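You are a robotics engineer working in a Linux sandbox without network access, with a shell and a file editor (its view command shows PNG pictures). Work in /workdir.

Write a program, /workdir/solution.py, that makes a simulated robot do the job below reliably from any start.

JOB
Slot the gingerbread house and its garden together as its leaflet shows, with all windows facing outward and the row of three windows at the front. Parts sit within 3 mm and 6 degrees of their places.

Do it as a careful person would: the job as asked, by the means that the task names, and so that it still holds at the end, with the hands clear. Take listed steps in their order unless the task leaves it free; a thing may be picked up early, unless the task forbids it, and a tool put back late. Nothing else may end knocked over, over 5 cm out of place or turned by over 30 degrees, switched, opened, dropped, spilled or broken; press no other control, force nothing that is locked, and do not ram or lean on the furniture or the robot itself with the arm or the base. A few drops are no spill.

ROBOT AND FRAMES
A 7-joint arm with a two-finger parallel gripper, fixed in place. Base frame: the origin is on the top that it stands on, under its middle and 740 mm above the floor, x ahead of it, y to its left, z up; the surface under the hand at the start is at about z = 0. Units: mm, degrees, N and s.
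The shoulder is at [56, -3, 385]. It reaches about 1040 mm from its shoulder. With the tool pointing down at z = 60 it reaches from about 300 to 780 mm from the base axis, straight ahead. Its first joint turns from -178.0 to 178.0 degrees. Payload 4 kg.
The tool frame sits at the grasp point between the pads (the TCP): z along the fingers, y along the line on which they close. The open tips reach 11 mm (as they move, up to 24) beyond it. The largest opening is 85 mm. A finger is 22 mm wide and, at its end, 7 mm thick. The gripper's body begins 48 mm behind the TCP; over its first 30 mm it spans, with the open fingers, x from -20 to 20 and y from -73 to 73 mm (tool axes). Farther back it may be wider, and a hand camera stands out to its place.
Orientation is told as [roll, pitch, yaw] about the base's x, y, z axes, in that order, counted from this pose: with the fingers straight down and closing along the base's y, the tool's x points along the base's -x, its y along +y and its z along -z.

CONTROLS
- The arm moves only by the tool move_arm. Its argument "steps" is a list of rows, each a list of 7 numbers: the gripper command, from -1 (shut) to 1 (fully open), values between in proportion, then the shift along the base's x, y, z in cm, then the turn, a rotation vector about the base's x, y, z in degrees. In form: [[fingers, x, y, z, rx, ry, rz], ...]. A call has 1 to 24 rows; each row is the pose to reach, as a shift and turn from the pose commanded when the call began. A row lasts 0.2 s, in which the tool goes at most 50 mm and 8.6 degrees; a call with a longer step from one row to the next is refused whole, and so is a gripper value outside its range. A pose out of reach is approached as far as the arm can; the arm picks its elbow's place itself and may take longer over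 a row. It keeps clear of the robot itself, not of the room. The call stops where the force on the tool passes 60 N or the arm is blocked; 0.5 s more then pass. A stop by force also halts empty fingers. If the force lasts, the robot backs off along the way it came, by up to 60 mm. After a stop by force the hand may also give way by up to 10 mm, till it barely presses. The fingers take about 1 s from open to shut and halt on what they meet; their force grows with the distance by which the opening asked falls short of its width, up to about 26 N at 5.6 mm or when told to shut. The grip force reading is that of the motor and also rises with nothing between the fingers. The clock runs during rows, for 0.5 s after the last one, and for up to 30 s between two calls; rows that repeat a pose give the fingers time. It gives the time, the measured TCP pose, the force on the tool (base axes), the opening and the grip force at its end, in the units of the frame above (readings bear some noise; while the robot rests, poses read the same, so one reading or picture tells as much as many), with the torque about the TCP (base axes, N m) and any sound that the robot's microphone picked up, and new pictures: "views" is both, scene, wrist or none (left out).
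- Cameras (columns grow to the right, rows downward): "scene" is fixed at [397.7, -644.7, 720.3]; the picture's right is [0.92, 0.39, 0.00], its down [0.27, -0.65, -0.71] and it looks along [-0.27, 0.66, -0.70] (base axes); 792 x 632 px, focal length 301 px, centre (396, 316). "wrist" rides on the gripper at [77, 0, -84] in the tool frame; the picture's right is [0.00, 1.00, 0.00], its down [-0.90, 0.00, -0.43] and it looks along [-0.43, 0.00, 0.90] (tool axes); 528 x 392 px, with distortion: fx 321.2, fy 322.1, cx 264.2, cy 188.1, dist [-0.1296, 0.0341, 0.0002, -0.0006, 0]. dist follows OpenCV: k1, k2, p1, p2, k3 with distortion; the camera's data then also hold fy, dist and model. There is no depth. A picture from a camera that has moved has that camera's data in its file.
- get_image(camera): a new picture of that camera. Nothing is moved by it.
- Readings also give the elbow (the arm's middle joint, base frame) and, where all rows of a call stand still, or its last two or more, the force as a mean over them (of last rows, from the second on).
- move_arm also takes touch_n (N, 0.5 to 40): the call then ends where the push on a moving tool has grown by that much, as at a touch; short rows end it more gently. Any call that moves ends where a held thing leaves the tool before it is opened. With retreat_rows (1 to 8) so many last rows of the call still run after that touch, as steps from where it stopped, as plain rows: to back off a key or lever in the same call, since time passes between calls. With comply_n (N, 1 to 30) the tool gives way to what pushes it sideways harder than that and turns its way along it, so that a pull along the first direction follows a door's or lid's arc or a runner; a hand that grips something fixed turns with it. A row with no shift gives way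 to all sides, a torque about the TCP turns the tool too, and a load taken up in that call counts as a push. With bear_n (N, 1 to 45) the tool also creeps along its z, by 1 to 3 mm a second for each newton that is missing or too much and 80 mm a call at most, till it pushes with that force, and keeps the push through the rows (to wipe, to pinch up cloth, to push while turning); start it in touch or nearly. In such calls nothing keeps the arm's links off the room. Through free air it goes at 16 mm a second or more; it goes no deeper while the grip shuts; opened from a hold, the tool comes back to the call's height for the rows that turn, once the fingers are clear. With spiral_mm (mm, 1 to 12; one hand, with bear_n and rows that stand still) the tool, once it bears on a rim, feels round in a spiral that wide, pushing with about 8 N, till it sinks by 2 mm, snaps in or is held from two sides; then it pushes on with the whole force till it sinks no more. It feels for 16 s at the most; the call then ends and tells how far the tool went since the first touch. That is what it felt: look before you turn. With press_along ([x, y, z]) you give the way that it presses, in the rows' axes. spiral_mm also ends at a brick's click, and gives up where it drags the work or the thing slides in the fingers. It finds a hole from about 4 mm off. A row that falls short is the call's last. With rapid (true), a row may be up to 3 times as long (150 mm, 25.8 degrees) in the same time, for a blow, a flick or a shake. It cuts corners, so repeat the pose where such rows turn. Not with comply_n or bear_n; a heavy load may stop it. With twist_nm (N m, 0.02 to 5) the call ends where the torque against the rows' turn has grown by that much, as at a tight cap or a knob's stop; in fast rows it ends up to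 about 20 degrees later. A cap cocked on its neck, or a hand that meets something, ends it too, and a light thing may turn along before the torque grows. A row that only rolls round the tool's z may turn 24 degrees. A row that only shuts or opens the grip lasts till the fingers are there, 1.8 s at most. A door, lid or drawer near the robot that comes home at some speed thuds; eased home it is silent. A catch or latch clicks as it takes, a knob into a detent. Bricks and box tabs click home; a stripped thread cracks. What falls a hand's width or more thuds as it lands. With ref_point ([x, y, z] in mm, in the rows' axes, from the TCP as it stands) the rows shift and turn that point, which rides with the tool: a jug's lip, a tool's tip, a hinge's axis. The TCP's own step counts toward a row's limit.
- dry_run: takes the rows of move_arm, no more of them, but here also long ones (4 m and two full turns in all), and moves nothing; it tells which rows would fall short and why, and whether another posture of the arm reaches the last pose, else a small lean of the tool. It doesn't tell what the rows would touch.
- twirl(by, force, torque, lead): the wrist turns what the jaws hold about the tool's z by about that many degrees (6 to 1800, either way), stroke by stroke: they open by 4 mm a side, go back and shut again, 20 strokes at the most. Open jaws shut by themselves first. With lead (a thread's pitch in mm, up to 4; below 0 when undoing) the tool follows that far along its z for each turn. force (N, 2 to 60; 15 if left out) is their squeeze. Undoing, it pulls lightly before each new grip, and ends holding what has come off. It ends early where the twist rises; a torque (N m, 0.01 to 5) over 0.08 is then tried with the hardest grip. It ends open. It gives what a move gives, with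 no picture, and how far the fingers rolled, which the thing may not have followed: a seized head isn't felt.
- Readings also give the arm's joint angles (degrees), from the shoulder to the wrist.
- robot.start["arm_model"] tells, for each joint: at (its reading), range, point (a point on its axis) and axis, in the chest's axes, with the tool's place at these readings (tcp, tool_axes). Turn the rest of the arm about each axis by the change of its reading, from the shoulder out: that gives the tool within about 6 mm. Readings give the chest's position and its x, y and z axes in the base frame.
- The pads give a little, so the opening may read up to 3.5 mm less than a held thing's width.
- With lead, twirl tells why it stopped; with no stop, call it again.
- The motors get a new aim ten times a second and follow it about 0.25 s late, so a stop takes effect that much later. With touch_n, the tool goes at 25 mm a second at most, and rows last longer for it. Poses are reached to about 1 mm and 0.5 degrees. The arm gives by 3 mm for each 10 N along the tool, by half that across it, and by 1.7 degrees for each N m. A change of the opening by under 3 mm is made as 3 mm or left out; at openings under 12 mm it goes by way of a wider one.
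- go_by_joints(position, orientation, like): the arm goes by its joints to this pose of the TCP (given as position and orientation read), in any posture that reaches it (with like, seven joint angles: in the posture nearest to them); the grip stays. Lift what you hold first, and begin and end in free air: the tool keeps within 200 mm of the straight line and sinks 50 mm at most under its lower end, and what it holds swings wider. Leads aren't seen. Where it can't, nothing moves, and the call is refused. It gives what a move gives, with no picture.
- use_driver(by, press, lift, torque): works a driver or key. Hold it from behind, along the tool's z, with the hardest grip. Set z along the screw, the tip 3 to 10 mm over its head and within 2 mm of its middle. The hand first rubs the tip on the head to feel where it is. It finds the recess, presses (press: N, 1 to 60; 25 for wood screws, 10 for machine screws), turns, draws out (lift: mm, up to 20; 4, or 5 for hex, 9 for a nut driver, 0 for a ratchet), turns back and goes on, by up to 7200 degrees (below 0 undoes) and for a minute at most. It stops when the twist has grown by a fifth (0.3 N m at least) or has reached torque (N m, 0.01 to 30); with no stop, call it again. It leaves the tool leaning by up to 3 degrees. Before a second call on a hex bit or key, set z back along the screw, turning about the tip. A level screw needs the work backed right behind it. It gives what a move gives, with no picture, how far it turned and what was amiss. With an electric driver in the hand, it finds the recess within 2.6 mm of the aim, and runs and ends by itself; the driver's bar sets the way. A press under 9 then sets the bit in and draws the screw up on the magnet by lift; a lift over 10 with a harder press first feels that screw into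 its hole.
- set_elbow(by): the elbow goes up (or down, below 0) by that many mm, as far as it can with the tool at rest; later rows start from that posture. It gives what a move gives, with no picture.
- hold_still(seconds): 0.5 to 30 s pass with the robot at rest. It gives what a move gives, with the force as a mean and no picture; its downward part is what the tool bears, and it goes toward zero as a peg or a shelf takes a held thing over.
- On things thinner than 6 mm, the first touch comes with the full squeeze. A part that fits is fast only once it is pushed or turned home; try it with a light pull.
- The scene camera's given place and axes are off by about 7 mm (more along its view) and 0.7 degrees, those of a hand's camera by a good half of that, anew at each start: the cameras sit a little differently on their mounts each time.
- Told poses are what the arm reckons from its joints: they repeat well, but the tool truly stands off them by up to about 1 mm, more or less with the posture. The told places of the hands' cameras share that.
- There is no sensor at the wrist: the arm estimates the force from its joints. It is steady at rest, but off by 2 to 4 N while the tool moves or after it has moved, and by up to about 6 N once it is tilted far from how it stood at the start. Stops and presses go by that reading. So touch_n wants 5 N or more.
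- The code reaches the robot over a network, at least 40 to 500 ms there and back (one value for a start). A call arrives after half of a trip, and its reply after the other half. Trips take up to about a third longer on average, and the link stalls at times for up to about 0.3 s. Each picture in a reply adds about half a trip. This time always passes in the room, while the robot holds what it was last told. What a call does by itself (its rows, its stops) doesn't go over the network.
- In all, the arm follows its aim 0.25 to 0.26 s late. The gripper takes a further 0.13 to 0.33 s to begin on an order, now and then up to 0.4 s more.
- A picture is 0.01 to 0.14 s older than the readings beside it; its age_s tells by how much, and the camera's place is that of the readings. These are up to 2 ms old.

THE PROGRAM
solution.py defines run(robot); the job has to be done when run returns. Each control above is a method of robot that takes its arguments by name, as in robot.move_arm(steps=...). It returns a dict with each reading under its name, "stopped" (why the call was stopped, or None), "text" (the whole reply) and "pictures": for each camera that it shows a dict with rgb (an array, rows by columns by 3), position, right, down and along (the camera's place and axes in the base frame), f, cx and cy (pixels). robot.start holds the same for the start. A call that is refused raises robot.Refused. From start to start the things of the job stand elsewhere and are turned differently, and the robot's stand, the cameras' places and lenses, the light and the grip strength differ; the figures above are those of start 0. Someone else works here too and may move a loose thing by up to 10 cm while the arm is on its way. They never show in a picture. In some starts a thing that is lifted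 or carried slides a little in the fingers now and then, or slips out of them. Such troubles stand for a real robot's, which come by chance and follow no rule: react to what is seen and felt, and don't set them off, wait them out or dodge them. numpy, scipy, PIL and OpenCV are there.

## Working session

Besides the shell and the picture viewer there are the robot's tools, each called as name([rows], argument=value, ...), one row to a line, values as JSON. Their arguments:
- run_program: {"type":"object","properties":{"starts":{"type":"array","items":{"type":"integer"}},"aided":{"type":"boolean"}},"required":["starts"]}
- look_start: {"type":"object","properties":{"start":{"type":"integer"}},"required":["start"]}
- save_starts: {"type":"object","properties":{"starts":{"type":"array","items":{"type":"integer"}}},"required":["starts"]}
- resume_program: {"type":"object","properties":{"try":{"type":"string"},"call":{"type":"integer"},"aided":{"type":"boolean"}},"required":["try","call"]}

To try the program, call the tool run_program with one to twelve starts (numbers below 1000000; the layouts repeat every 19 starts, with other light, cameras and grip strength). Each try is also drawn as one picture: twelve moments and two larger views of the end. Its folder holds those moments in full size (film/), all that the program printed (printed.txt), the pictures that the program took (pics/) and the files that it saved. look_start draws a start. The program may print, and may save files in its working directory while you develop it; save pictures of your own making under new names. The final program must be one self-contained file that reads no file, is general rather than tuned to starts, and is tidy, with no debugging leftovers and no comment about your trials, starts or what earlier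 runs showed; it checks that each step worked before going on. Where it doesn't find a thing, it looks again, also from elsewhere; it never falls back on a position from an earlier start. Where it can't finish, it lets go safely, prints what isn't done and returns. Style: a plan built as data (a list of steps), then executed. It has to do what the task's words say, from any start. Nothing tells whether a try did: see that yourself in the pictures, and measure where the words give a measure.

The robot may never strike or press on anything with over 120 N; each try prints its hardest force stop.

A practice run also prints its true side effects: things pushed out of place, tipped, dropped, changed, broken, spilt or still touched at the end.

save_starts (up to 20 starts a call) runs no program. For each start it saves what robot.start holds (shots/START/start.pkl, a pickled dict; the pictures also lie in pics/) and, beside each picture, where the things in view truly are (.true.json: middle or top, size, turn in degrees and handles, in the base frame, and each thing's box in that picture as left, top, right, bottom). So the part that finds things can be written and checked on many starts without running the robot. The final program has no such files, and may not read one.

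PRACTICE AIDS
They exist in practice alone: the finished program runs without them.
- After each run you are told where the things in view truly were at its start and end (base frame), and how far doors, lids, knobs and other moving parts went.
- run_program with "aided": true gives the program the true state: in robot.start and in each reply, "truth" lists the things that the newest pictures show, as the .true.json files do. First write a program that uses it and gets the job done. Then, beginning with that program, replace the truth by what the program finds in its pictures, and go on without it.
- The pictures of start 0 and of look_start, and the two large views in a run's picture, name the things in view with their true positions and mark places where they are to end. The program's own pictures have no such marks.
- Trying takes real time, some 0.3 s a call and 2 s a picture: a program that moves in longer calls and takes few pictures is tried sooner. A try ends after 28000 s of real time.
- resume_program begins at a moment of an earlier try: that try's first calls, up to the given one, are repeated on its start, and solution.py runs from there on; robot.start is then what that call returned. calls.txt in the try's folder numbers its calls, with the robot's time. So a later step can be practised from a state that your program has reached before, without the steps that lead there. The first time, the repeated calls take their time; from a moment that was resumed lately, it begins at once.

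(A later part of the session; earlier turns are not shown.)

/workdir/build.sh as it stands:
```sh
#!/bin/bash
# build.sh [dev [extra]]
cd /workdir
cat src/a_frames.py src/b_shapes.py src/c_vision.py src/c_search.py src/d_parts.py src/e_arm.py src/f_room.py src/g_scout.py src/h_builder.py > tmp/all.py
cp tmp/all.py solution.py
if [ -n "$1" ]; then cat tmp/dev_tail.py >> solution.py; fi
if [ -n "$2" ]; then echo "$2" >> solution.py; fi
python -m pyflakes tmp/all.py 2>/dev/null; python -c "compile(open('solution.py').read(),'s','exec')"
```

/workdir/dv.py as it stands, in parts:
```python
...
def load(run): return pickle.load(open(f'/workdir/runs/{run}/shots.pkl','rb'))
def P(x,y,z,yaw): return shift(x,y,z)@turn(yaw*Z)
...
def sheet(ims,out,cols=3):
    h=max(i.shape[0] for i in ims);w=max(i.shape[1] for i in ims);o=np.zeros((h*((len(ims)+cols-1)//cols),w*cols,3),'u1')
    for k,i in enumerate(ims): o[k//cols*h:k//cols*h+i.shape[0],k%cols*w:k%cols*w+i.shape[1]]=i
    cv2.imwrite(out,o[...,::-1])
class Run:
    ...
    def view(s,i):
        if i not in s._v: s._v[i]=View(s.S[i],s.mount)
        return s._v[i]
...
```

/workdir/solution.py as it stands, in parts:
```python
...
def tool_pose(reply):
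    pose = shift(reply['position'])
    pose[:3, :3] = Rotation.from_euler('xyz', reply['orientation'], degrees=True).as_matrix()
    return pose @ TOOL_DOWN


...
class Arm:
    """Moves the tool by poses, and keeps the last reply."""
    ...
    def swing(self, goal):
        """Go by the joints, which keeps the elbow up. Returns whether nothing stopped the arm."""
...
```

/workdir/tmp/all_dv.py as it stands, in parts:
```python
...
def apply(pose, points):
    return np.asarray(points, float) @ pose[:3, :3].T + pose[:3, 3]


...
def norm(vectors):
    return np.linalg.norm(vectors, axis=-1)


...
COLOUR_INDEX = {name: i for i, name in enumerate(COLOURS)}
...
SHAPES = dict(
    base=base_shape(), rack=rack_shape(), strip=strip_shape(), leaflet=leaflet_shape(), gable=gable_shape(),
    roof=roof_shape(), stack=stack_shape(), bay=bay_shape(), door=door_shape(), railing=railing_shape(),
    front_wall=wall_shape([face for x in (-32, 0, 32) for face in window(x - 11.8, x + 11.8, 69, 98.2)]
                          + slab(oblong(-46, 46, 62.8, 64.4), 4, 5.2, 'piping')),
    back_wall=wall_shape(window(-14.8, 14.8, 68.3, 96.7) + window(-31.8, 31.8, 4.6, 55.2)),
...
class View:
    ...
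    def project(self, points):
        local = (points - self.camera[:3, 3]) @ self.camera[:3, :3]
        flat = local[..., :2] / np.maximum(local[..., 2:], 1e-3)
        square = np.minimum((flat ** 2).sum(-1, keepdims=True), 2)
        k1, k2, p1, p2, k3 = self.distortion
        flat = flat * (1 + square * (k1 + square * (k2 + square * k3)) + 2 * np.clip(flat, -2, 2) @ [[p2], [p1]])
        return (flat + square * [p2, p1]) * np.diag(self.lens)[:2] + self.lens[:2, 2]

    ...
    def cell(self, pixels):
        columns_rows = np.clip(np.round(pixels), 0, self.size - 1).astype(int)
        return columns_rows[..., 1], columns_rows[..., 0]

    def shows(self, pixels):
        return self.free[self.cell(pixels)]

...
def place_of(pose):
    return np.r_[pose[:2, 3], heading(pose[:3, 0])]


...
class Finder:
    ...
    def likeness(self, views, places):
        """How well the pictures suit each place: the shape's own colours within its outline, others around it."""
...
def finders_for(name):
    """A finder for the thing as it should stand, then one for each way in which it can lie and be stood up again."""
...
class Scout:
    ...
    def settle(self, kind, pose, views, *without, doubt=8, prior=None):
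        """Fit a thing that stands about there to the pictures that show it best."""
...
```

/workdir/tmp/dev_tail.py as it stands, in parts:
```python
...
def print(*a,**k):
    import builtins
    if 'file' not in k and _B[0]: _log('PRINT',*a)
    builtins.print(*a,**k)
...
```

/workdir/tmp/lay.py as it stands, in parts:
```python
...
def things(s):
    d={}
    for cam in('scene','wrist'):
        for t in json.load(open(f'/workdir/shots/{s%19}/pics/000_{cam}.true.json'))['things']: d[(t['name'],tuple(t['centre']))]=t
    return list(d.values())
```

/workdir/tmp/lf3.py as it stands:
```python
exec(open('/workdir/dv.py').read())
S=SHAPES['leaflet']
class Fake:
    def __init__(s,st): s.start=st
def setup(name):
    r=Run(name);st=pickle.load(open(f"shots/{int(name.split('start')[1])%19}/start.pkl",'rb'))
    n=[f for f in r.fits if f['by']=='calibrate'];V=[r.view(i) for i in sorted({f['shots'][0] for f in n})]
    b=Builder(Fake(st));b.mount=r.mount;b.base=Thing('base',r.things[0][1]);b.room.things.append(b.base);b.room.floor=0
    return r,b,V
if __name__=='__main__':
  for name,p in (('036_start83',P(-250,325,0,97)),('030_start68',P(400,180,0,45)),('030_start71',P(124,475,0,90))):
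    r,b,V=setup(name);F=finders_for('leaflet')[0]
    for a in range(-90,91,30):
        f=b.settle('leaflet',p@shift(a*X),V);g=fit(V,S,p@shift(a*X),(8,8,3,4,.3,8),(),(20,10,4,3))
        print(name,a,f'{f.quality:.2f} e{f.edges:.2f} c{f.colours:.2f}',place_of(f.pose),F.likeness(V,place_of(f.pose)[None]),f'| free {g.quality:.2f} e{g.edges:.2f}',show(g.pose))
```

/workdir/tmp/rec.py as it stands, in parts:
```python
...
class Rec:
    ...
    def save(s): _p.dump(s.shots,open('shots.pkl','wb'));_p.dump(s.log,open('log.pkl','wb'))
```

```bash
cd /workdir && cat > tmp/s121.py <<'EOF'
exec(open('/workdir/tmp/lf3.py').read().split("if __name__")[0])
ims=[]
for name in ('036_start121','036_start102'):
    r,b,V=setup(name);p=P(-268,609,0,51);F=finders_for('strip')[0];S=SHAPES['strip']
    f=b.settle('strip',p,V);print(name,f.quality,f.edges,f.colours,F.likeness(V,place_of(f.pose)[None]),[round(float(F.likeness([v],place_of(f.pose)[None])[0]),2) for v in V])
    vs=sorted(V,key=lambda v:-v.shows(v.project(apply(p,S.spot[:40]))).mean())[:3]
    for v in vs:
        px=v.project(apply(f.pose,S.spot[S.normal[S.spot_face,2]>.9][:200]));px=px[v.shows(px)]
        hsv=cv2.cvtColor(cv2.GaussianBlur(v.rgb.astype('f4')/255,(0,0),.6),cv2.COLOR_RGB2HSV)[v.cell(px)]
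        print('  hsv',np.percentile(hsv,[25,50,75],axis=0).T.tolist().__repr__()[:0],np.percentile(hsv,[25,50,75],axis=0).T.ravel())
        ims.append(v.rgb)
    ims+= [np.dstack([v.maps[COLOUR_INDEX['wood']],v.maps[COLOUR_INDEX['wood']],v.maps[COLOUR_INDEX['table']]]) for v in vs]
sheet(ims[:9],'tmp/a.png',3)
EOF
python tmp/s121.py
```

```text
036_start121 0.012722378245510372 0.14227641951011702 0.05620019529008734 [0.14] [0.17, 0.12, 0.12, 0.12, 0.12, 0.12, 0.12, 0.12, 0.18, 0.22, 0.11, 0.12, 0.12, 0.06, 0.12, 0.12, 0.07, 0.12]
  hsv  [ 89.29  94.12 100.83   0.11   0.12   0.13   0.79   0.85   0.89]
  hsv  [86.06 90.46 98.15  0.12  0.13  0.13  0.75  0.8   0.84]
  hsv  [ 87.32  92.3  101.63   0.11   0.12   0.13   0.7    0.76   0.81]
036_start102 0.8263548008941474 0.8992490448370598 0.9390595929153609 [0.79] [0.69, 0.12, 0.12, 0.12, 0.12, 0.12, 0.12, 0.12, 0.73, 0.76, 0.67, 0.12, 0.12, 0.2, 0.12, 0.12, 0.31, 0.12]
  hsv  [39.46 40.51 41.67  0.25  0.26  0.28  0.77  0.82  0.86]
  hsv  [39.64 40.4  41.42  0.25  0.27  0.29  0.8   0.84  0.87]
  hsv  [39.07 40.28 41.42  0.25  0.27  0.29  0.79  0.85  0.89]
```

View /workdir/tmp/a.png

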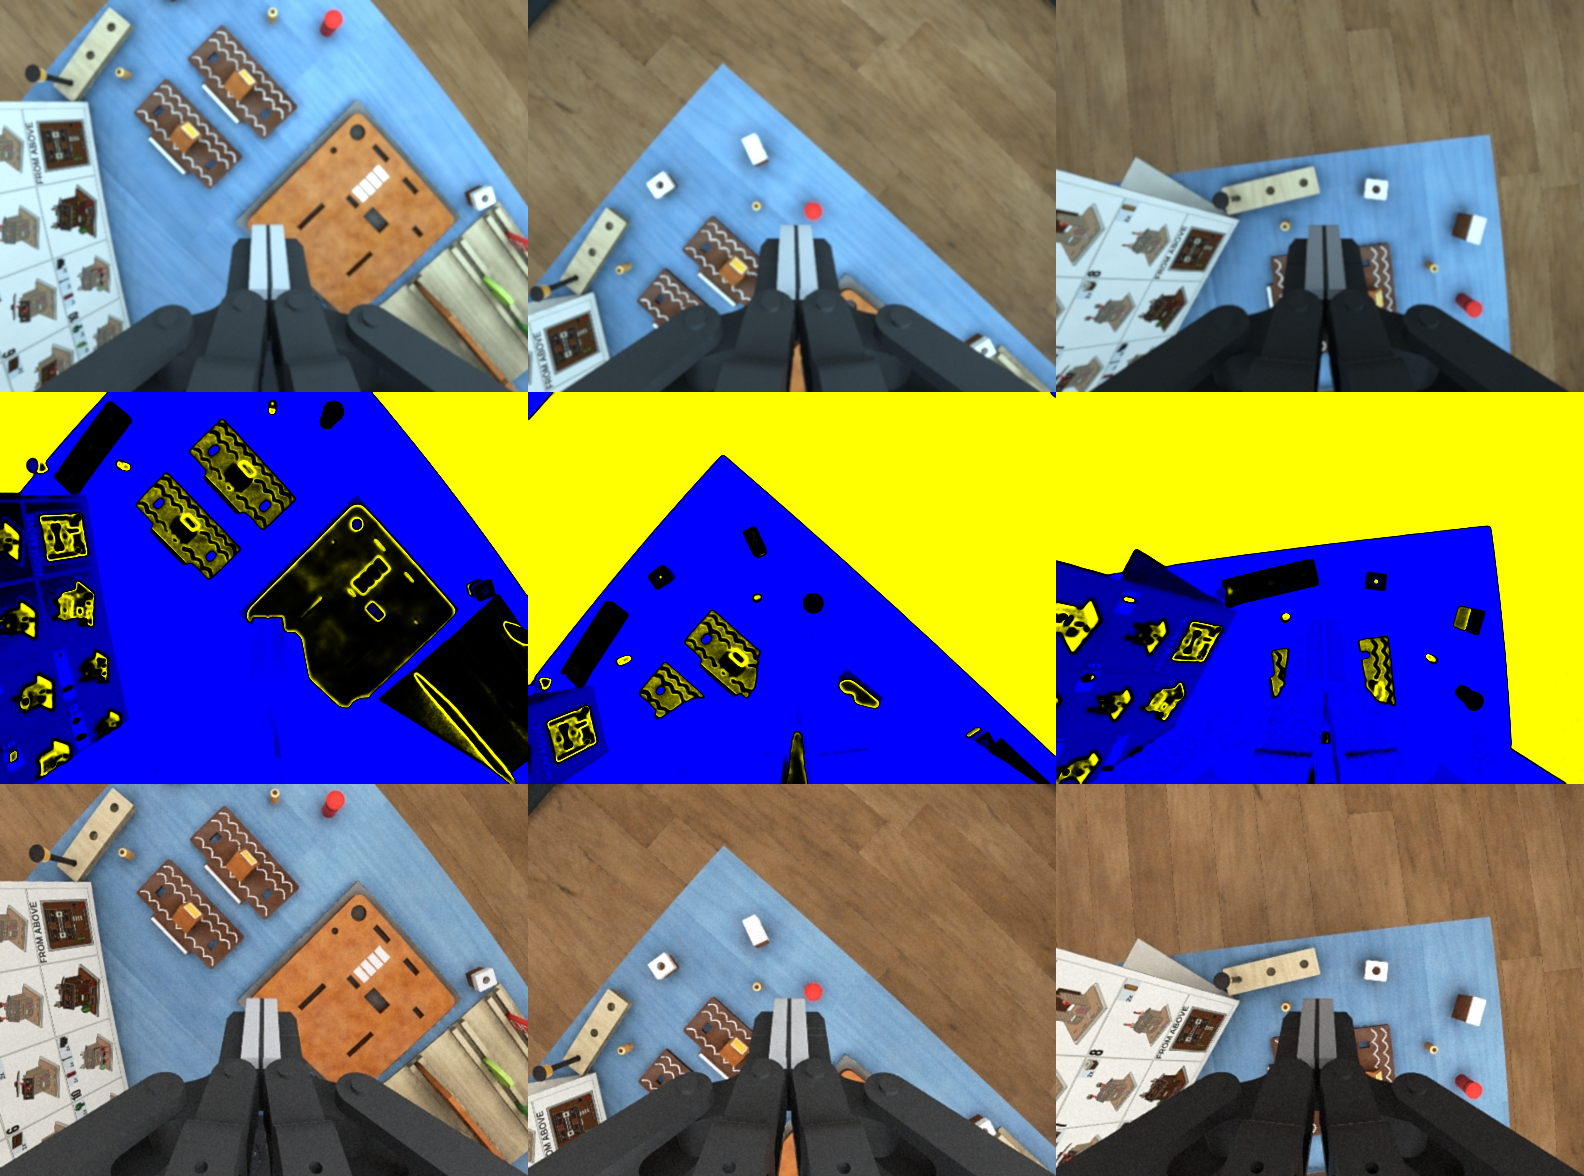

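```bash
cd /workdir && cat > tmp/wb.py <<'EOF'
exec(open('/workdir/dv.py').read())
runs=[n for v in pickle.load(open('tmp/lf2.pkl','rb')).values() for n,_ in v];D={}
for name in runs:
    r=Run(name);n=[f for f in r.fits if f['by']=='calibrate'];ids=sorted({f['shots'][0] for f in n})
    scene=[(SHAPES[k],p) for k,p in r.things[:1]];B=r.things[0][1]
    col={k:[] for k in('table','hand','pad','ginger','icing')}
    for i in ids:
        v=r.view(i);im=cv2.GaussianBlur(v.rgb.astype('f4'),(0,0),1)
        t=(v.maps[COLOUR_INDEX['table']]>200)&v.free
        if t.sum()>3000: col['table'].append(np.median(im[t],0))
        col['hand'].append(np.median(im[330:385,200:330].reshape(-1,3),0))
        col['pad'].append(np.median(np.r_[im[235:265,252:259].reshape(-1,3),im[235:265,268:275].reshape(-1,3)],0))
        for k,pts in (('ginger',[(x,y,24) for x in (-20,0,20) for y in (10,40,70)]),('icing',[(26,-35.5-14*j,24.5) for j in range(4)])):
            px=v.project(apply(B,pts));px=px[v.shows(px)]
            if len(px)>2: col[k].append(np.median(im[v.cell(px)],0))
    D[name]={k:np.array(c) for k,c in col.items()}
pickle.dump(D,open('tmp/wb.pkl','wb'))
EOF
(time OMP_NUM_THREADS=1 python tmp/wb.py) 2>&1 | tail -3; cat > tmp/wb2.py <<'EOF'
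import pickle,numpy as np
np.set_printoptions(precision=3,suppress=True,linewidth=200)
D=pickle.load(open('/workdir/tmp/wb.pkl','rb'))
ch=lambda a:np.log(a[...,[0,2]]/a[...,1:2])
K=('table','hand','pad','ginger','icing')
M={k:np.array([np.median(ch(d[k]),0) for d in D.values()]) for k in K}
for k in K: print(k,'mean',M[k].mean(0),'sd',M[k].std(0),'within run',np.mean([ch(d[k]).std(0) for d in D.values()],0),'level',np.percentile([np.median(d[k][:,1]) for d in D.values()],[0,50,100]),'| sd after table',(M[k]-M['table']).std(0),'hand',(M[k]-M['hand']).std(0),'pad',(M[k]-M['pad']).std(0))
o=np.argsort(M['table'][:,0]);N=list(D)
for i in list(o[:6])+list(o[-5:]): print(N[i],*[(k,M[k][i]-M[k].mean(0)) for k in K])
EOF
python tmp/wb2.py
```

```text
real	0m59.273s
user	0m55.053s
sys	0m3.573s
table mean [-0.272  0.196] sd [0.03  0.023] within run [0.008 0.009] level [125.685 140.161 165.331] | sd after table [0. 0.] hand [0.01  0.009] pad [0.018 0.032]
hand mean [ 0.009 -0.023] sd [0.038 0.029] within run [0.029 0.03 ] level [31.304 38.07  47.191] | sd after table [0.01  0.009] hand [0. 0.] pad [0.017 0.029]
pad mean [-0.001 -0.016] sd [0.037 0.04 ] within run [0.04  0.043] level [ 62.088 123.916 162.311] | sd after table [0.018 0.032] hand [0.017 0.029] pad [0. 0.]
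ginger mean [ 0.488 -0.609] sd [0.032 0.032] within run [0.011 0.018] level [110.137 122.15  151.658] | sd after table [0.013 0.015] hand [0.016 0.012] pad [0.019 0.031]
icing mean [ 0.006 -0.006] sd [0.01  0.009] within run [0.007 0.005] level [231.872 252.707 254.831] | sd after table [0.026 0.02 ] hand [0.034 0.025] pad [0.033 0.036]
036_start121 ('table', array([-0.149,  0.09 ], dtype=float32)) ('hand', array([-0.196,  0.114], dtype=float32)) ('pad', array([-0.172,  0.101], dtype=float32)) ('ginger', array([-0.144,  0.127], dtype=float32)) ('icing', array([-0.009,  0.005], dtype=float32))
024_start50 ('table', array([-0.055,  0.012], dtype=float32)) ('hand', array([-0.071,  0.022], dtype=float32)) ('pad', array([-0.046,  0.013], dtype=float32)) ('ginger', array([-0.064,  0.027], dtype=float32)) ('icing', array([-0.006,  0.003], dtype=float32))
026_start58 ('table', array([-0.038,  0.014], dtype=float32)) ('hand', array([-0.04 ,  0.014], dtype=float32)) ('pad', array([-0.029,  0.008], dtype=float32)) ('ginger', array([-0.041,  0.021], dtype=float32)) ('icing', array([ 0.001, -0.006], dtype=float32))
030_start65 ('table', array([-0.035,  0.007], dtype=float32)) ('hand', array([-0.046,  0.007], dtype=float32)) ('pad', array([-0.018, -0.01 ], dtype=float32)) ('ginger', array([-0.023,  0.015], dtype=float32)) ('icing', array([-0.005,  0.003], dtype=float32))
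023_start32 ('table', array([-0.031,  0.024], dtype=float32)) ('hand', array([-0.044,  0.026], dtype=float32)) ('pad', array([-0.034,  0.022], dtype=float32)) ('ginger', array([-0.023,  0.02 ], dtype=float32)) ('icing', array([-0.006,  0.004], dtype=float32))
026_start52 ('table', array([-0.025,  0.009], dtype=float32)) ('hand', array([-0.029,  0.01 ], dtype=float32)) ('pad', array([-0.029,  0.019], dtype=float32)) ('ginger', array([-0.007,  0.005], dtype=float32)) ('icing', array([-0.019,  0.014], dtype=float32))
026_start64 ('table', array([ 0.03 , -0.007], dtype=float32)) ('hand', array([ 0.038, -0.   ], dtype=float32)) ('pad', array([0.016, 0.016], dtype=float32)) ('ginger', array([ 0.017, -0.012], dtype=float32)) ('icing', array([0.014, 0.003], dtype=float32))
024_start45 ('table', array([ 0.035, -0.006], dtype=float32)) ('hand', array([ 0.041, -0.007], dtype=float32)) ('pad', array([0.029, 0.006], dtype=float32)) ('ginger', array([ 0.042, -0.028], dtype=float32)) ('icing', array([-0.001, -0.001], dtype=float32))
024_start51 ('table', array([ 0.038, -0.021], dtype=float32)) ('hand', array([ 0.05 , -0.039], dtype=float32)) ('pad', array([ 0.072, -0.051], dtype=float32)) ('ginger', array([ 0.05 , -0.041], dtype=float32)) ('icing', array([-0.004, -0.003], dtype=float32))
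024_start42 ('table', array([ 0.039, -0.04 ], dtype=float32)) ('hand', array([ 0.052, -0.057], dtype=float32)) ('pad', array([ 0.037, -0.028], dtype=float32)) ('ginger', array([ 0.033, -0.043], dtype=float32)) ('icing', array([ 0.027, -0.019], dtype=float32))
026_start59 ('table', array([ 0.043, -0.018], dtype=float32)) ('hand', array([ 0.059, -0.041], dtype=float32)) ('pad', array([ 0.044, -0.023], dtype=float32)) ('ginger', array([ 0.035, -0.019], dtype=float32)) ('icing', array([ 0.012, -0.004], dtype=float32))
```

save_starts(starts=[1000,1001,1002,1003,1004,1005,1006,1007,1008,1009,1010,1011,1012,1013,1014,1015,1016,1017,1018,121])

```text
shots/1000: start.pkl, pics/000_scene.true.json, pics/000_wrist.true.json
shots/1001: start.pkl, pics/000_scene.true.json, pics/000_wrist.true.json
shots/1002: start.pkl, pics/000_scene.true.json, pics/000_wrist.true.json
shots/1003: start.pkl, pics/000_scene.true.json, pics/000_wrist.true.json
shots/1004: start.pkl, pics/000_scene.true.json, pics/000_wrist.true.json
shots/1005: start.pkl, pics/000_scene.true.json, pics/000_wrist.true.json
shots/1006: start.pkl, pics/000_scene.true.json, pics/000_wrist.true.json
shots/1007: start.pkl, pics/000_scene.true.json, pics/000_wrist.true.json
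shots/1008: start.pkl, pics/000_scene.true.json, pics/000_wrist.true.json
shots/1009: start.pkl, pics/000_scene.true.json, pics/000_wrist.true.json
shots/1010: start.pkl, pics/000_scene.true.json, pics/000_wrist.true.json
shots/1011: start.pkl, pics/000_scene.true.json, pics/000_wrist.true.json
shots/1012: start.pkl, pics/000_scene.true.json, pics/000_wrist.true.json
shots/1013: start.pkl, pics/000_scene.true.json, pics/000_wrist.true.json
shots/1014: start.pkl, pics/000_scene.true.json, pics/000_wrist.true.json
shots/1015: start.pkl, pics/000_scene.true.json, pics/000_wrist.true.json
shots/1016: start.pkl, pics/000_scene.true.json, pics/000_wrist.true.json
shots/1017: start.pkl, pics/000_scene.true.json, pics/000_wrist.true.json
shots/1018: start.pkl, pics/000_scene.true.json, pics/000_wrist.true.json
shots/121: start.pkl, pics/000_scene.true.json, pics/000_wrist.true.json
```

save_starts(starts=[1019,1020,1021,1022,1023,1024,1025,1026,1027,1028,1029,1030,1031,1032,1033,1034,1035,1036,1037,1038])

```text
shots/1019: start.pkl, pics/000_scene.true.json, pics/000_wrist.true.json
shots/1020: start.pkl, pics/000_scene.true.json, pics/000_wrist.true.json
shots/1021: start.pkl, pics/000_scene.true.json, pics/000_wrist.true.json
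shots/1022: start.pkl, pics/000_scene.true.json, pics/000_wrist.true.json
shots/1023: start.pkl, pics/000_scene.true.json, pics/000_wrist.true.json
shots/1024: start.pkl, pics/000_scene.true.json, pics/000_wrist.true.json
shots/1025: start.pkl, pics/000_scene.true.json, pics/000_wrist.true.json
shots/1026: start.pkl, pics/000_scene.true.json, pics/000_wrist.true.json
shots/1027: start.pkl, pics/000_scene.true.json, pics/000_wrist.true.json
shots/1028: start.pkl, pics/000_scene.true.json, pics/000_wrist.true.json
shots/1029: start.pkl, pics/000_scene.true.json, pics/000_wrist.true.json
shots/1030: start.pkl, pics/000_scene.true.json, pics/000_wrist.true.json
shots/1031: start.pkl, pics/000_scene.true.json, pics/000_wrist.true.json
shots/1032: start.pkl, pics/000_scene.true.json, pics/000_wrist.true.json
shots/1033: start.pkl, pics/000_scene.true.json, pics/000_wrist.true.json
shots/1034: start.pkl, pics/000_scene.true.json, pics/000_wrist.true.json
shots/1035: start.pkl, pics/000_scene.true.json, pics/000_wrist.true.json
shots/1036: start.pkl, pics/000_scene.true.json, pics/000_wrist.true.json
shots/1037: start.pkl, pics/000_scene.true.json, pics/000_wrist.true.json
shots/1038: start.pkl, pics/000_scene.true.json, pics/000_wrist.true.json
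```

save_starts(starts=[1039,1040,1041,1042,1043,1044,1045,1046,1047,1048,1049,1050,1051,1052,1053,1054,1055,1056,1057,1058])

```text
shots/1039: start.pkl, pics/000_scene.true.json, pics/000_wrist.true.json
shots/1040: start.pkl, pics/000_scene.true.json, pics/000_wrist.true.json
shots/1041: start.pkl, pics/000_scene.true.json, pics/000_wrist.true.json
shots/1042: start.pkl, pics/000_scene.true.json, pics/000_wrist.true.json
shots/1043: start.pkl, pics/000_scene.true.json, pics/000_wrist.true.json
shots/1044: start.pkl, pics/000_scene.true.json, pics/000_wrist.true.json
shots/1045: start.pkl, pics/000_scene.true.json, pics/000_wrist.true.json
shots/1046: start.pkl, pics/000_scene.true.json, pics/000_wrist.true.json
shots/1047: start.pkl, pics/000_scene.true.json, pics/000_wrist.true.json
shots/1048: start.pkl, pics/000_scene.true.json, pics/000_wrist.true.json
shots/1049: start.pkl, pics/000_scene.true.json, pics/000_wrist.true.json
shots/1050: start.pkl, pics/000_scene.true.json, pics/000_wrist.true.json
shots/1051: start.pkl, pics/000_scene.true.json, pics/000_wrist.true.json
shots/1052: start.pkl, pics/000_scene.true.json, pics/000_wrist.true.json
shots/1053: start.pkl, pics/000_scene.true.json, pics/000_wrist.true.json
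shots/1054: start.pkl, pics/000_scene.true.json, pics/000_wrist.true.json
shots/1055: start.pkl, pics/000_scene.true.json, pics/000_wrist.true.json
shots/1056: start.pkl, pics/000_scene.true.json, pics/000_wrist.true.json
shots/1057: start.pkl, pics/000_scene.true.json, pics/000_wrist.true.json
shots/1058: start.pkl, pics/000_scene.true.json, pics/000_wrist.true.json
```

save_starts(starts=[1059,1060,1061,1062,1063,1064,1065,1066,1067,1068,1069,1070,1071,1072,1073,1074,1075,1076,1077,1078])

```text
shots/1059: start.pkl, pics/000_scene.true.json, pics/000_wrist.true.json
shots/1060: start.pkl, pics/000_scene.true.json, pics/000_wrist.true.json
shots/1061: start.pkl, pics/000_scene.true.json, pics/000_wrist.true.json
shots/1062: start.pkl, pics/000_scene.true.json, pics/000_wrist.true.json
shots/1063: start.pkl, pics/000_scene.true.json, pics/000_wrist.true.json
shots/1064: start.pkl, pics/000_scene.true.json, pics/000_wrist.true.json
shots/1065: start.pkl, pics/000_scene.true.json, pics/000_wrist.true.json
shots/1066: start.pkl, pics/000_scene.true.json, pics/000_wrist.true.json
shots/1067: start.pkl, pics/000_scene.true.json, pics/000_wrist.true.json
shots/1068: start.pkl, pics/000_scene.true.json, pics/000_wrist.true.json
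shots/1069: start.pkl, pics/000_scene.true.json, pics/000_wrist.true.json
shots/1070: start.pkl, pics/000_scene.true.json, pics/000_wrist.true.json
shots/1071: start.pkl, pics/000_scene.true.json, pics/000_wrist.true.json
shots/1072: start.pkl, pics/000_scene.true.json, pics/000_wrist.true.json
shots/1073: start.pkl, pics/000_scene.true.json, pics/000_wrist.true.json
shots/1074: start.pkl, pics/000_scene.true.json, pics/000_wrist.true.json
shots/1075: start.pkl, pics/000_scene.true.json, pics/000_wrist.true.json
shots/1076: start.pkl, pics/000_scene.true.json, pics/000_wrist.true.json
shots/1077: start.pkl, pics/000_scene.true.json, pics/000_wrist.true.json
shots/1078: start.pkl, pics/000_scene.true.json, pics/000_wrist.true.json
```

save_starts(starts=[1079,1080,1081,1082,1083,1084,1085,1086,1087,1088,1089,1090,1091,1092,1093,1094,1095,1096,1097,1098])

```text
shots/1079: start.pkl, pics/000_scene.true.json, pics/000_wrist.true.json
shots/1080: start.pkl, pics/000_scene.true.json, pics/000_wrist.true.json
shots/1081: start.pkl, pics/000_scene.true.json, pics/000_wrist.true.json
shots/1082: start.pkl, pics/000_scene.true.json, pics/000_wrist.true.json
shots/1083: start.pkl, pics/000_scene.true.json, pics/000_wrist.true.json
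shots/1084: start.pkl, pics/000_scene.true.json, pics/000_wrist.true.json
shots/1085: start.pkl, pics/000_scene.true.json, pics/000_wrist.true.json
shots/1086: start.pkl, pics/000_scene.true.json, pics/000_wrist.true.json
shots/1087: start.pkl, pics/000_scene.true.json, pics/000_wrist.true.json
shots/1088: start.pkl, pics/000_scene.true.json, pics/000_wrist.true.json
shots/1089: start.pkl, pics/000_scene.true.json, pics/000_wrist.true.json
shots/1090: start.pkl, pics/000_scene.true.json, pics/000_wrist.true.json
shots/1091: start.pkl, pics/000_scene.true.json, pics/000_wrist.true.json
shots/1092: start.pkl, pics/000_scene.true.json, pics/000_wrist.true.json
shots/1093: start.pkl, pics/000_scene.true.json, pics/000_wrist.true.json
shots/1094: start.pkl, pics/000_scene.true.json, pics/000_wrist.true.json
shots/1095: start.pkl, pics/000_scene.true.json, pics/000_wrist.true.json
shots/1096: start.pkl, pics/000_scene.true.json, pics/000_wrist.true.json
shots/1097: start.pkl, pics/000_scene.true.json, pics/000_wrist.true.json
shots/1098: start.pkl, pics/000_scene.true.json, pics/000_wrist.true.json
```

save_starts(starts=[1099,1100,1101,1102,1103,1104,1105,1106,1107,1108,1109,1110,1111,1112,1113,1114,1115,1116,1117,1118])

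```text
shots/1099: start.pkl, pics/000_scene.true.json, pics/000_wrist.true.json
shots/1100: start.pkl, pics/000_scene.true.json, pics/000_wrist.true.json
shots/1101: start.pkl, pics/000_scene.true.json, pics/000_wrist.true.json
shots/1102: start.pkl, pics/000_scene.true.json, pics/000_wrist.true.json
shots/1103: start.pkl, pics/000_scene.true.json, pics/000_wrist.true.json
shots/1104: start.pkl, pics/000_scene.true.json, pics/000_wrist.true.json
shots/1105: start.pkl, pics/000_scene.true.json, pics/000_wrist.true.json
shots/1106: start.pkl, pics/000_scene.true.json, pics/000_wrist.true.json
shots/1107: start.pkl, pics/000_scene.true.json, pics/000_wrist.true.json
shots/1108: start.pkl, pics/000_scene.true.json, pics/000_wrist.true.json
shots/1109: start.pkl, pics/000_scene.true.json, pics/000_wrist.true.json
shots/1110: start.pkl, pics/000_scene.true.json, pics/000_wrist.true.json
shots/1111: start.pkl, pics/000_scene.true.json, pics/000_wrist.true.json
shots/1112: start.pkl, pics/000_scene.true.json, pics/000_wrist.true.json
shots/1113: start.pkl, pics/000_scene.true.json, pics/000_wrist.true.json
shots/1114: start.pkl, pics/000_scene.true.json, pics/000_wrist.true.json
shots/1115: start.pkl, pics/000_scene.true.json, pics/000_wrist.true.json
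shots/1116: start.pkl, pics/000_scene.true.json, pics/000_wrist.true.json
shots/1117: start.pkl, pics/000_scene.true.json, pics/000_wrist.true.json
shots/1118: start.pkl, pics/000_scene.true.json, pics/000_wrist.true.json
```

save_starts(starts=[1119,1120,1121,1122,1123,1124,1125,1126,1127,1128,1129,1130,1131,1132,1133,1134,1135,1136,1137,1138])

```text
shots/1119: start.pkl, pics/000_scene.true.json, pics/000_wrist.true.json
shots/1120: start.pkl, pics/000_scene.true.json, pics/000_wrist.true.json
shots/1121: start.pkl, pics/000_scene.true.json, pics/000_wrist.true.json
shots/1122: start.pkl, pics/000_scene.true.json, pics/000_wrist.true.json
shots/1123: start.pkl, pics/000_scene.true.json, pics/000_wrist.true.json
shots/1124: start.pkl, pics/000_scene.true.json, pics/000_wrist.true.json
shots/1125: start.pkl, pics/000_scene.true.json, pics/000_wrist.true.json
shots/1126: start.pkl, pics/000_scene.true.json, pics/000_wrist.true.json
shots/1127: start.pkl, pics/000_scene.true.json, pics/000_wrist.true.json
shots/1128: start.pkl, pics/000_scene.true.json, pics/000_wrist.true.json
shots/1129: start.pkl, pics/000_scene.true.json, pics/000_wrist.true.json
shots/1130: start.pkl, pics/000_scene.true.json, pics/000_wrist.true.json
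shots/1131: start.pkl, pics/000_scene.true.json, pics/000_wrist.true.json
shots/1132: start.pkl, pics/000_scene.true.json, pics/000_wrist.true.json
shots/1133: start.pkl, pics/000_scene.true.json, pics/000_wrist.true.json
shots/1134: start.pkl, pics/000_scene.true.json, pics/000_wrist.true.json
shots/1135: start.pkl, pics/000_scene.true.json, pics/000_wrist.true.json
shots/1136: start.pkl, pics/000_scene.true.json, pics/000_wrist.true.json
shots/1137: start.pkl, pics/000_scene.true.json, pics/000_wrist.true.json
shots/1138: start.pkl, pics/000_scene.true.json, pics/000_wrist.true.json
```

save_starts(starts=[1139,1140,1141,1142,1143,1144,1145,1146,1147,1148,1149,1150,1151,1152,1153,1154,1155,1156,1157,1158])

```text
shots/1139: start.pkl, pics/000_scene.true.json, pics/000_wrist.true.json
shots/1140: start.pkl, pics/000_scene.true.json, pics/000_wrist.true.json
shots/1141: start.pkl, pics/000_scene.true.json, pics/000_wrist.true.json
shots/1142: start.pkl, pics/000_scene.true.json, pics/000_wrist.true.json
shots/1143: start.pkl, pics/000_scene.true.json, pics/000_wrist.true.json
shots/1144: start.pkl, pics/000_scene.true.json, pics/000_wrist.true.json
shots/1145: start.pkl, pics/000_scene.true.json, pics/000_wrist.true.json
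shots/1146: start.pkl, pics/000_scene.true.json, pics/000_wrist.true.json
shots/1147: start.pkl, pics/000_scene.true.json, pics/000_wrist.true.json
shots/1148: start.pkl, pics/000_scene.true.json, pics/000_wrist.true.json
shots/1149: start.pkl, pics/000_scene.true.json, pics/000_wrist.true.json
shots/1150: start.pkl, pics/000_scene.true.json, pics/000_wrist.true.json
shots/1151: start.pkl, pics/000_scene.true.json, pics/000_wrist.true.json
shots/1152: start.pkl, pics/000_scene.true.json, pics/000_wrist.true.json
shots/1153: start.pkl, pics/000_scene.true.json, pics/000_wrist.true.json
shots/1154: start.pkl, pics/000_scene.true.json, pics/000_wrist.true.json
shots/1155: start.pkl, pics/000_scene.true.json, pics/000_wrist.true.json
shots/1156: start.pkl, pics/000_scene.true.json, pics/000_wrist.true.json
shots/1157: start.pkl, pics/000_scene.true.json, pics/000_wrist.true.json
shots/1158: start.pkl, pics/000_scene.true.json, pics/000_wrist.true.json
```

```bash
cd /workdir; cat > tmp/wb3.py <<'EOF'
import pickle,numpy as np,cv2,glob
np.set_printoptions(precision=3,suppress=True,linewidth=200)
R=[]
for n in list(range(1000,1159))+[121]:
    st=pickle.load(open(f'/workdir/shots/{n}/start.pkl','rb'));o=[]
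    for c in('wrist','scene'):
        rgb=st['pictures'][c]['rgb'][...,:3].astype('f4');im=cv2.GaussianBlur(rgb,(0,0),1.5);h,s,v=cv2.cvtColor(im/255,cv2.COLOR_RGB2HSV).transpose(2,0,1)
        t=(h>185)&(h<235)&(s>.2)&(v>.3);m=np.median(im[t],0) if t.sum()>2000 else np.full(3,np.nan)
        g=rgb[...,1];hp=g-cv2.GaussianBlur(g,(0,0),1);noise=np.median(abs(hp[t]))*1.48 if t.sum()>2000 else np.nan
        gr=np.hypot(cv2.Sobel(g,5,1,0),cv2.Sobel(g,5,0,1))/8;gr2=np.hypot(*[cv2.Sobel(cv2.GaussianBlur(g,(0,0),1.5),5,a,1-a) for a in(0,1)])/8
        o+=[np.log(m[0]/m[1])+.272,np.log(m[2]/m[1])-.196,m[1],noise,np.percentile(gr,99.7)/np.percentile(gr2,99.7)]
    R.append([n]+o)
R=np.array(R);np.save('/workdir/tmp/wb3.npy',R)
print(np.nanpercentile(R[:,1:],[0,2,10,50,90,98,100],axis=0))
d=np.hypot(R[:,1]-np.nanmedian(R[:,1]),R[:,2]-np.nanmedian(R[:,2]))
print('cast');print(R[np.argsort(-np.nan_to_num(d))[:14]]);print('dark');print(R[np.argsort(R[:,3])[:4]]);print('blur');print(R[np.argsort(R[:,5])[:4]]);print('noisy');print(R[np.argsort(-np.nan_to_num(R[:,4]))[:4]])
EOF
python tmp/wb3.py
```

```text
[[ -0.125  -0.071 102.472   0.653   1.499  -0.096  -0.074  95.94    0.934   2.05 ]
 [ -0.054  -0.067 124.364   0.782   1.537  -0.051  -0.052 104.607   0.985   2.086]
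 [ -0.025  -0.051 135.831   0.848   1.632  -0.021  -0.035 110.598   1.23    2.146]
 [  0.006  -0.013 159.583   1.247   1.965   0.01   -0.009 125.884   1.737   2.464]
 [  0.038   0.017 182.455   1.785   2.28    0.046   0.017 144.45    2.243   2.72 ]
 [  0.054   0.03  197.599   2.032   2.58    0.066   0.036 152.465   2.537   2.809]
 [  0.085   0.059 219.241   2.3     2.79    0.08    0.046 162.198   2.707   2.939]]
cast
[[1059.      -0.125    0.055  171.975    1.377    1.835   -0.004    0.002  130.964    2.044    2.738]
 [1136.       0.085   -0.057  161.996    1.049    2.042    0.009   -0.026  131.527    1.776    2.78 ]
 [ 121.      -0.044    0.059  161.852    0.883    1.542    0.013    0.01   116.97     2.454    2.806]
 [1103.      -0.054    0.037  163.512    0.988    1.962   -0.012    0.003   96.525    1.588    2.386]
 [1004.      -0.064    0.022  170.062    1.774    2.594    0.005    0.035  127.013    1.436    2.631]
 [1087.       0.062   -0.051  142.799    1.46     2.331   -0.042    0.011  153.569    1.999    2.484]
 [1011.      -0.051    0.022  157.096    0.796    1.811    0.066   -0.048  135.696    2.234    2.202]
 [1140.      -0.05     0.022  167.347    1.007    2.251    0.02     0.007  129.826    2.621    2.745]
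 [1032.      -0.056   -0.032  176.364    1.094    2.145   -0.017   -0.005  115.059    1.765    2.516]
 [1024.       0.029   -0.07   188.84     1.076    1.594    0.038   -0.022  144.437    1.387    2.231]
 [1099.       0.026   -0.071  185.337    1.736    1.845    0.042   -0.027  139.803    1.26     2.346]
 [1038.       0.03    -0.067  189.996    1.161    2.492   -0.013    0.013  161.344    1.866    2.221]
 [1147.       0.006   -0.071  183.817    0.745    1.58     0.047   -0.042  129.739    2.254    2.415]
 [1041.      -0.041    0.019  134.495    1.723    1.651   -0.034    0.016  117.837    1.24     2.152]]
dark
[[1082.      -0.037    0.023  102.472    1.08     2.041   -0.013    0.046  123.127    2.048    2.491]
 [1158.       0.03    -0.004  107.591    1.139    1.829    0.001    0.008  141.665    1.692    2.384]
 [1040.       0.012   -0.006  118.631    1.412    2.135    0.046   -0.004  122.229    2.099    2.564]
 [1120.       0.037   -0.011  123.147    1.481    1.864    0.021    0.043  132.899    1.9      2.209]]
blur
[[1022.       0.023   -0.049  170.939    0.818    1.499   -0.024   -0.016  123.271    1.409    2.494]
 [1155.       0.011   -0.018  159.644    1.545    1.514    0.021   -0.013  136.048    0.971    2.137]
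 [1005.       0.001   -0.002  155.55     0.8      1.527    0.044   -0.039  108.276    1.838    2.146]
 [1088.       0.005    0.003  156.306    1.943    1.536    0.046   -0.002  133.255    2.326    2.521]]
noisy
[[1047.      -0.031   -0.012  183.254    2.3      2.369    0.019   -0.001  110.937    1.079    2.633]
 [1029.       0.03    -0.04   170.1      2.205    2.343    0.044   -0.014  124.915    1.356    2.384]
 [1037.       0.001    0.03   140.495    2.08     2.065    0.      -0.013  110.556    1.378    2.258]
 [1075.      -0.015   -0.005  155.504    2.037    1.621    0.029   -0.074  112.067    1.506    2.339]]
```

```bash
cd /workdir && cat > tmp/wb4.py <<'EOF'
import pickle,numpy as np,cv2,glob,sys
def ch(f):
    im=cv2.GaussianBlur(cv2.imread(f)[...,::-1].astype('f4'),(0,0),1.5);h,s,v=cv2.cvtColor(im/255,cv2.COLOR_RGB2HSV).transpose(2,0,1)
    t=(h>185)&(h<235)&(s>.2)&(v>.3);m=np.median(im[t],0) if t.sum()>2000 else np.full(3,np.nan)
    return np.log(m[0]/m[1])+.272,np.log(m[2]/m[1])-.196,m[1]
for run in sys.argv[1:]:
    fs=sorted(glob.glob(f'/workdir/runs/{run}/pics/*_wrist.png'));fs=fs[:8]+fs[8::max(1,len(fs)//14)]
    print(run,' '.join('%.0f/%.0f/%.0f'%(100*a,100*b,c) for a,b,c in map(ch,fs)))
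EOF
python tmp/wb4.py 036_start121 036_start159 024_start50 024_start42 033_start83 036_start83 033_start72
python - <<'EOF'
import cv2,numpy as np
ims=[cv2.imread(f'/workdir/shots/{n}/pics/000_wrist.png') for n in (121,1059,1136,1082)]+[cv2.imread('/workdir/runs/036_start121/pics/'+n+'_wrist.png') for n in ('000','006')]
cv2.imwrite('/workdir/tmp/a.png',cv2.resize(np.vstack([np.hstack(ims[:3]),np.hstack(ims[3:])]),None,fx=.7,fy=.7,interpolation=cv2.INTER_AREA))
EOF
```

```text
036_start121 -4/6/162 -15/9/160 -15/9/163 -15/9/164 -15/10/162 -15/9/159 -13/8/134 -14/8/133 -14/8/132 -16/9/154 -15/8/168 -15/9/173 -14/7/144 -15/9/162 -13/4/131 -15/8/159 -14/8/111 -15/9/153 -14/8/176 -15/9/161 -14/8/157 -14/8/122
036_start159 -1/-1/138 -1/-0/169 -2/1/159 -1/1/167 -2/1/140 -1/-0/147 -1/-1/121 -1/-1/130 -1/-1/134 -2/1/155 -2/-0/166 -2/1/150 -3/0/115 -1/-3/181 -1/0/149 -2/-1/134 -2/1/151 -2/1/158 -1/0/140 -0/-0/151 -1/-0/170 -2/0/161 -2/1/146
024_start50 -6/-1/186 -6/1/182 -5/2/169 -6/2/170 -6/2/153 -5/1/165 -4/1/133 -4/1/127 -4/0/140 -5/1/181 -6/2/154 -4/1/147 -5/1/168 -5/2/157 -6/2/166 -6/2/158 -6/2/151 -7/2/153
024_start42 4/-8/167 3/-4/143 4/-4/151 3/-3/139 4/-4/156 4/-4/147 5/-5/129 4/-5/110 5/-5/112 5/-4/152 4/-5/153 4/-4/152 3/-3/123 3/-3/141 5/-5/119 5/-5/127 4/-5/159 4/-3/131 3/-3/140 3/-3/136 3/-3/140 4/-3/144 3/-3/143 3/-3/123 3/-3/136 4/-5/144
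033_start83 0/-1/149 -2/-2/163 -2/-0/161 -1/-1/163 -2/-1/165 -1/-1/151 -0/-2/127 -0/-2/133 -0/-2/134 -2/-0/157 -1/-3/185 -1/-0/146 -2/-1/146 -1/-1/125 -2/-0/159 -2/-1/125 -2/-1/143 -2/-0/154 -3/-1/110 0/-2/134 -2/-0/153 -1/-2/179 1/-2/118
036_start83 0/-1/149 -2/-2/163 -1/-0/161 -1/-1/163 -2/-1/165 -1/-1/151 -0/-2/128 -0/-2/133 -1/-2/126 -2/-2/170 -2/-1/176 0/-2/130 -2/-1/164 -2/-0/159 -2/-0/147 -2/-1/161 -0/-2/139 -0/-1/140 -1/-1/175 -2/-1/156 -0/-2/126 -1/-1/169 -2/-0/148 -3/0/155
033_start72 3/1/150 3/0/168 1/-1/187 0/2/149 1/-0/170 1/-1/170 4/1/146 3/1/136 3/1/140 2/-3/178 2/1/139 1/2/152 2/1/133 3/-2/182 2/1/135 1/0/132 0/-1/160 -1/-0/170 2/0/167 1/-2/185 3/1/167 0/0/171[ WARN:0@0.034] global loadsave.cpp:275 findDecoder imread_('/workdir/runs/036_start121/pics/006_wrist.png'): can't open/read file: check file path/integrity
Traceback (most recent call last):
  File "<stdin>", line 3, in <module>
ValueError: all the input arrays must have same number of dimensions, but the array at index 0 has 3 dimension(s) and the array at index 2 has 1 dimension(s)
```

```bash
cd /workdir && cat > tmp/gj2.py <<'EOF'
import pickle,glob,numpy as np
np.set_printoptions(precision=0,suppress=True,linewidth=200)
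rows=[]
for f in sorted(glob.glob('/workdir/runs/0[23]*/log.pkl')):
    log=pickle.load(open(f,'rb'))
    for i,(n,k,o) in enumerate(log):
        if n=='go_by_joints' and 'like' in k and i and log[i-1][0]=='go_by_joints':
            p=log[i-1][2];d=np.array(o['joint angles'])-p['joint angles']
            rows.append((o['time_s']-p['time_s'],d,np.linalg.norm(np.subtract(o['position'],p['position'])),f.split('/')[3],i,np.array(p['joint angles']),np.array(o['joint angles']),np.array(p['position']),np.array(o['position'])))
T=np.array([r[0] for r in rows]);D=abs(np.array([r[1] for r in rows]));L=np.array([r[2] for r in rows])
from scipy.optimize import least_squares
m=lambda x:x[0]+np.maximum((D*x[1:8]).max(1),L*x[8])
x=least_squares(lambda x:m(x)-T,[1]+[.03]*7+[.003],loss='soft_l1',f_scale=.2).x;print(len(T),(x*1000).round())
e=T-m(x);print(np.percentile(e,[1,10,50,90,99,100])*100)
for i in np.argsort(-e)[:12]: r=rows[i];print('%.1f +%.1f'%(r[0],e[i]),r[3],r[4],r[5],'->',r[6],r[7],r[8])
d=np.array([.8,22,.7,35.3,13,26.7,1.2]);print('83 leg2 expected',x[0]+max((d*x[1:8]).max(),150*x[8]))
EOF
python tmp/gj2.py; grep -n -A14 "choose back roof" runs/036_start159/dev.txt | cut -c1-150 | head -40
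```

```text
1385 [918.  43.  42. 107.  43.  51.  52.  50.   4.]
[-24. -16.  -2.  21.  69. 177.]
4.6 +1.8 030_start69 41 [ 10.  -1.  47. 118.  -1.  37.   4.] -> [-35.  -1.  42. 118.  -5.  38.  12.] [ 393. -242.  380.] [ 174. -397.  380.]
4.3 +1.7 030_start69 42 [-35.  -1.  42. 118.  -5.  38.  12.] -> [-74.  -0.  43. 118.  -9.  38.  19.] [ 174. -397.  380.] [ -95. -385.  381.]
3.2 +0.9 026_start58 148 [-60.  11.   1. 112.  -0.  57. -26.] -> [-28.  14.   0. 108.   0.  58. -13.] [ 232. -305.  318.] [ 388. -174.  318.]
3.1 +0.9 026_start58 368 [ -7.  46.   0.  77.  -0.  57. -40.] -> [-14.  24.  -2. 107.   1.  50. -29.] [624. -69. 196.] [458. -90. 258.]
3.1 +0.9 030_start70 71 [ 6. 38.  0. 72.  4. 73. 43.] -> [-2. 61.  1. 42. -1. 78. 33.] [600.  36. 305.] [734. -27. 214.]
3.7 +0.9 030_start69 40 [ 31.  -1.  29. 118.   2.  37.  -3.] -> [ 10.  -1.  47. 118.  -1.  37.   4.] [472.  14. 380.] [ 393. -242.  380.]
3.2 +0.8 030_start68 388 [-0. 43. -0. 66. -1. 78. -4.] -> [31. 61. -0. 47.  0. 71. -1.] [606.   4. 282.] [629. 351. 182.]
3.0 +0.8 026_start58 390 [-13.  49.   1.  71.  -1.  70.   2.] -> [-26.  24.   2. 101.   1.  65.   9.] [ 582. -119.  198.] [ 392. -176.  282.]
3.1 +0.8 030_start54 77 [ 41.  15.  -0. 100.   3.  52.  -5.] -> [ 74.  10.  -4. 103.   4.  52. -11.] [414. 292. 354.] [168. 425. 378.]
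3.2 +0.8 032_start65 188 [ 22.  26.  -2.  84. -24.  75.  87.] -> [ 58.   7.   0. 106. -37.  74. 108.] [434. 302. 378.] [ 83. 372. 424.]
2.8 +0.8 023_start37 376 [77. 42. -1. 66. -0. 78. -6.] -> [98. 63. -2. 43.  1. 74.  0.] [171. 533. 286.] [-45. 673. 178.]
2.7 +0.7 020_start15 106 [-57.  50.   1.  71.  -2.  67.   6.] -> [-82.  48.   1.  73.  -1.  59.  21.] [ 359. -464.  192.] [ 139. -577.  198.]
83 leg2 expected 2.450714106390896
170:[247|94|537] choose back roof [-53.4  569.46 134.95] 0.1s
171-[250|95|542]   track roof0.79/327 [-0.48  0.72 -0.03 -0.43 -0.16  0.03]
172-[250|95|542]   track pilla0.99/40 [  1.29   0.21   0.01   0.47   0.03 -10.35]
173-[250|95|542]   track stack0.94/87 stack0.53/89 [ 0.23 -0.72 -0.03 -0.1   0.14  0.11]
174-[250|95|542]   track pot0.88/25 [-0.56  0.44 -0.02  0.07 -0.14 -2.78]
175-[250|95|542]   track pot0.70/34 [-0.33  1.4  -0.1   0.3  -0.05 -0.35]
176-[253|96|548]   track roof0.87/638 [ 0.14  0.23  0.4  -0.07 -0.1   0.06]
177-[254|97|550]   track roof0.86/636 [-0.24  0.1   0.37 -0.25 -0.08 -0.01]
178-[259|97|555]   squeeze 0.9 1.3 31.6 tilt -10 32
179-[260|98|557]   held roof0.78/640 [-0.28  0.35 -1.5   0.55 -0.31  0.04] F 1.4 h -156.7 Wz -0.7
180-[264|99|565]   held roof0.61/637 [-0.3   0.48 -1.59  0.39 -0.5  -0.18] F 1.8 h -249.3 Wz 0.2
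181-[265|100|567]   held roof0.62/637 [-0.29  0.43 -1.6   0.42 -0.42 -0.07] F 1.3 h -264.0 Wz 0.4
182-[266|101|569]   held roof0.62/637 [-0.28  0.45 -1.68  0.41 -0.43 -0.1 ] F 1.6 h -269.9 Wz -1.3
183-[267|102|570]   held roof0.60/637 [-0.29  0.43 -1.59  0.42 -0.46 -0.13] F 2.0 h -275.0 Wz -0.5
184-[267|102|570]   ENTER True
```

```bash
cd /workdir && cat > tmp/probe.py <<'EOF'

def run(robot):
    arm=Arm(robot);L=arm.linkage
    A=arm.pose;B=tool_pose(dict(position=[44.4,291.8,240.7],orientation=[0,-1.8,-132.3]))
    C=tool_pose(dict(position=[-125.3,499.6,241],orientation=[.6,-39.8,-134.5]))
    out=[]
    for k in range(8):
        for goal in (B,A,C,A):
            t=arm.reply['time_s'];ok=arm.swing(goal);r=arm.reply
            out.append(f"{r['time_s']-t:.1f}{'' if ok else '!'}"+('' if abs(r['joint angles'][2])<3 else str(r['joint angles'])))
        out.append(f"w{r['width']}/{r['grasp_force']} |")
    print(*out)
EOF
./build.sh; cat tmp/probe.py >> solution.py; sed -n 185,215p runs/036_start159/dev.txt | cut -c1-130 | grep -v "track\|seat"
```

```text
[269|102|574]   PUT BACK
[269|102|574]   SHUNTED [ -5.44 743.33 156.29] 1.1670850630000018
[282|105|604]   squeeze 0.9 2.4 31.6 tilt 40 32
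[283|106|605]   held roof0.60/545 [ 0.26 -1.52 -0.7  -0.36  0.11 -0.03] F 0.9 h -257.6 Wz -0.4 best 0.6 [ 0.27 -1.7  -0.78 -0.32  
[284|106|608]   refused go_by_joints it found no way there; nothing moved
[288|107|622]   held roof0.58/546 [ 0.27 -1.57 -0.75 -0.22  0.1  -0.03] F 1.6 h 44.2 Wz -0.8 best 0.6 [ 0.27 -1.81 -0.85 -0.15  0.
[289|108|625]   held roof0.56/546 [ 0.25 -1.54 -0.74 -0.25  0.08 -0.03] F 1.7 h 13.7 Wz -0.7 best 0.59 [ 0.24 -1.77 -0.83 -0.19  0
[290|109|628]   held roof0.56/543 [ 0.24 -1.57 -0.76 -0.34  0.09 -0.04] F 1.8 h 8.6 Wz -0.5 best 0.57 [ 0.24 -1.8  -0.85 -0.28  0.
[291|110|630]   held roof0.53/476 [ 0.25 -1.52 -0.65 -0.51  0.1  -0.08] F 1.9 h 0.8 Wz -2.2 best 0.54 [ 0.24 -1.81 -0.84 -0.35  0.
[291|110|630]   ENTER True
[294|110|636]   refused go_by_joints it found no way there; nothing moved
[297|111|644]   sits 1 views [-0.54 -0.58  1.53 -1.18  0.29  0.01]
[297|111|644] PLACED back roof roof0.82/256 [-0.45 -0.44  1.15 -1.18  0.29  0.04]
[297|111|644] choose front roof [-131.71  493.04  135.56] 0.0s
[307|114|664]   squeeze 0.9 2.0 31.6 tilt 10 32
[308|115|666]   held roof0.71/637 [-0.4   1.23 -1.5   0.66  0.02 -0.04] F 1.8 h -150.3 Wz 0.2
[311|116|672]   held roof0.55/637 [-0.3   1.17 -1.5   0.68  0.21  0.15] F 1.5 h 43.2 Wz -1.9 best 0.54 [-0.32  1.27 -1.59  0.86  0
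```

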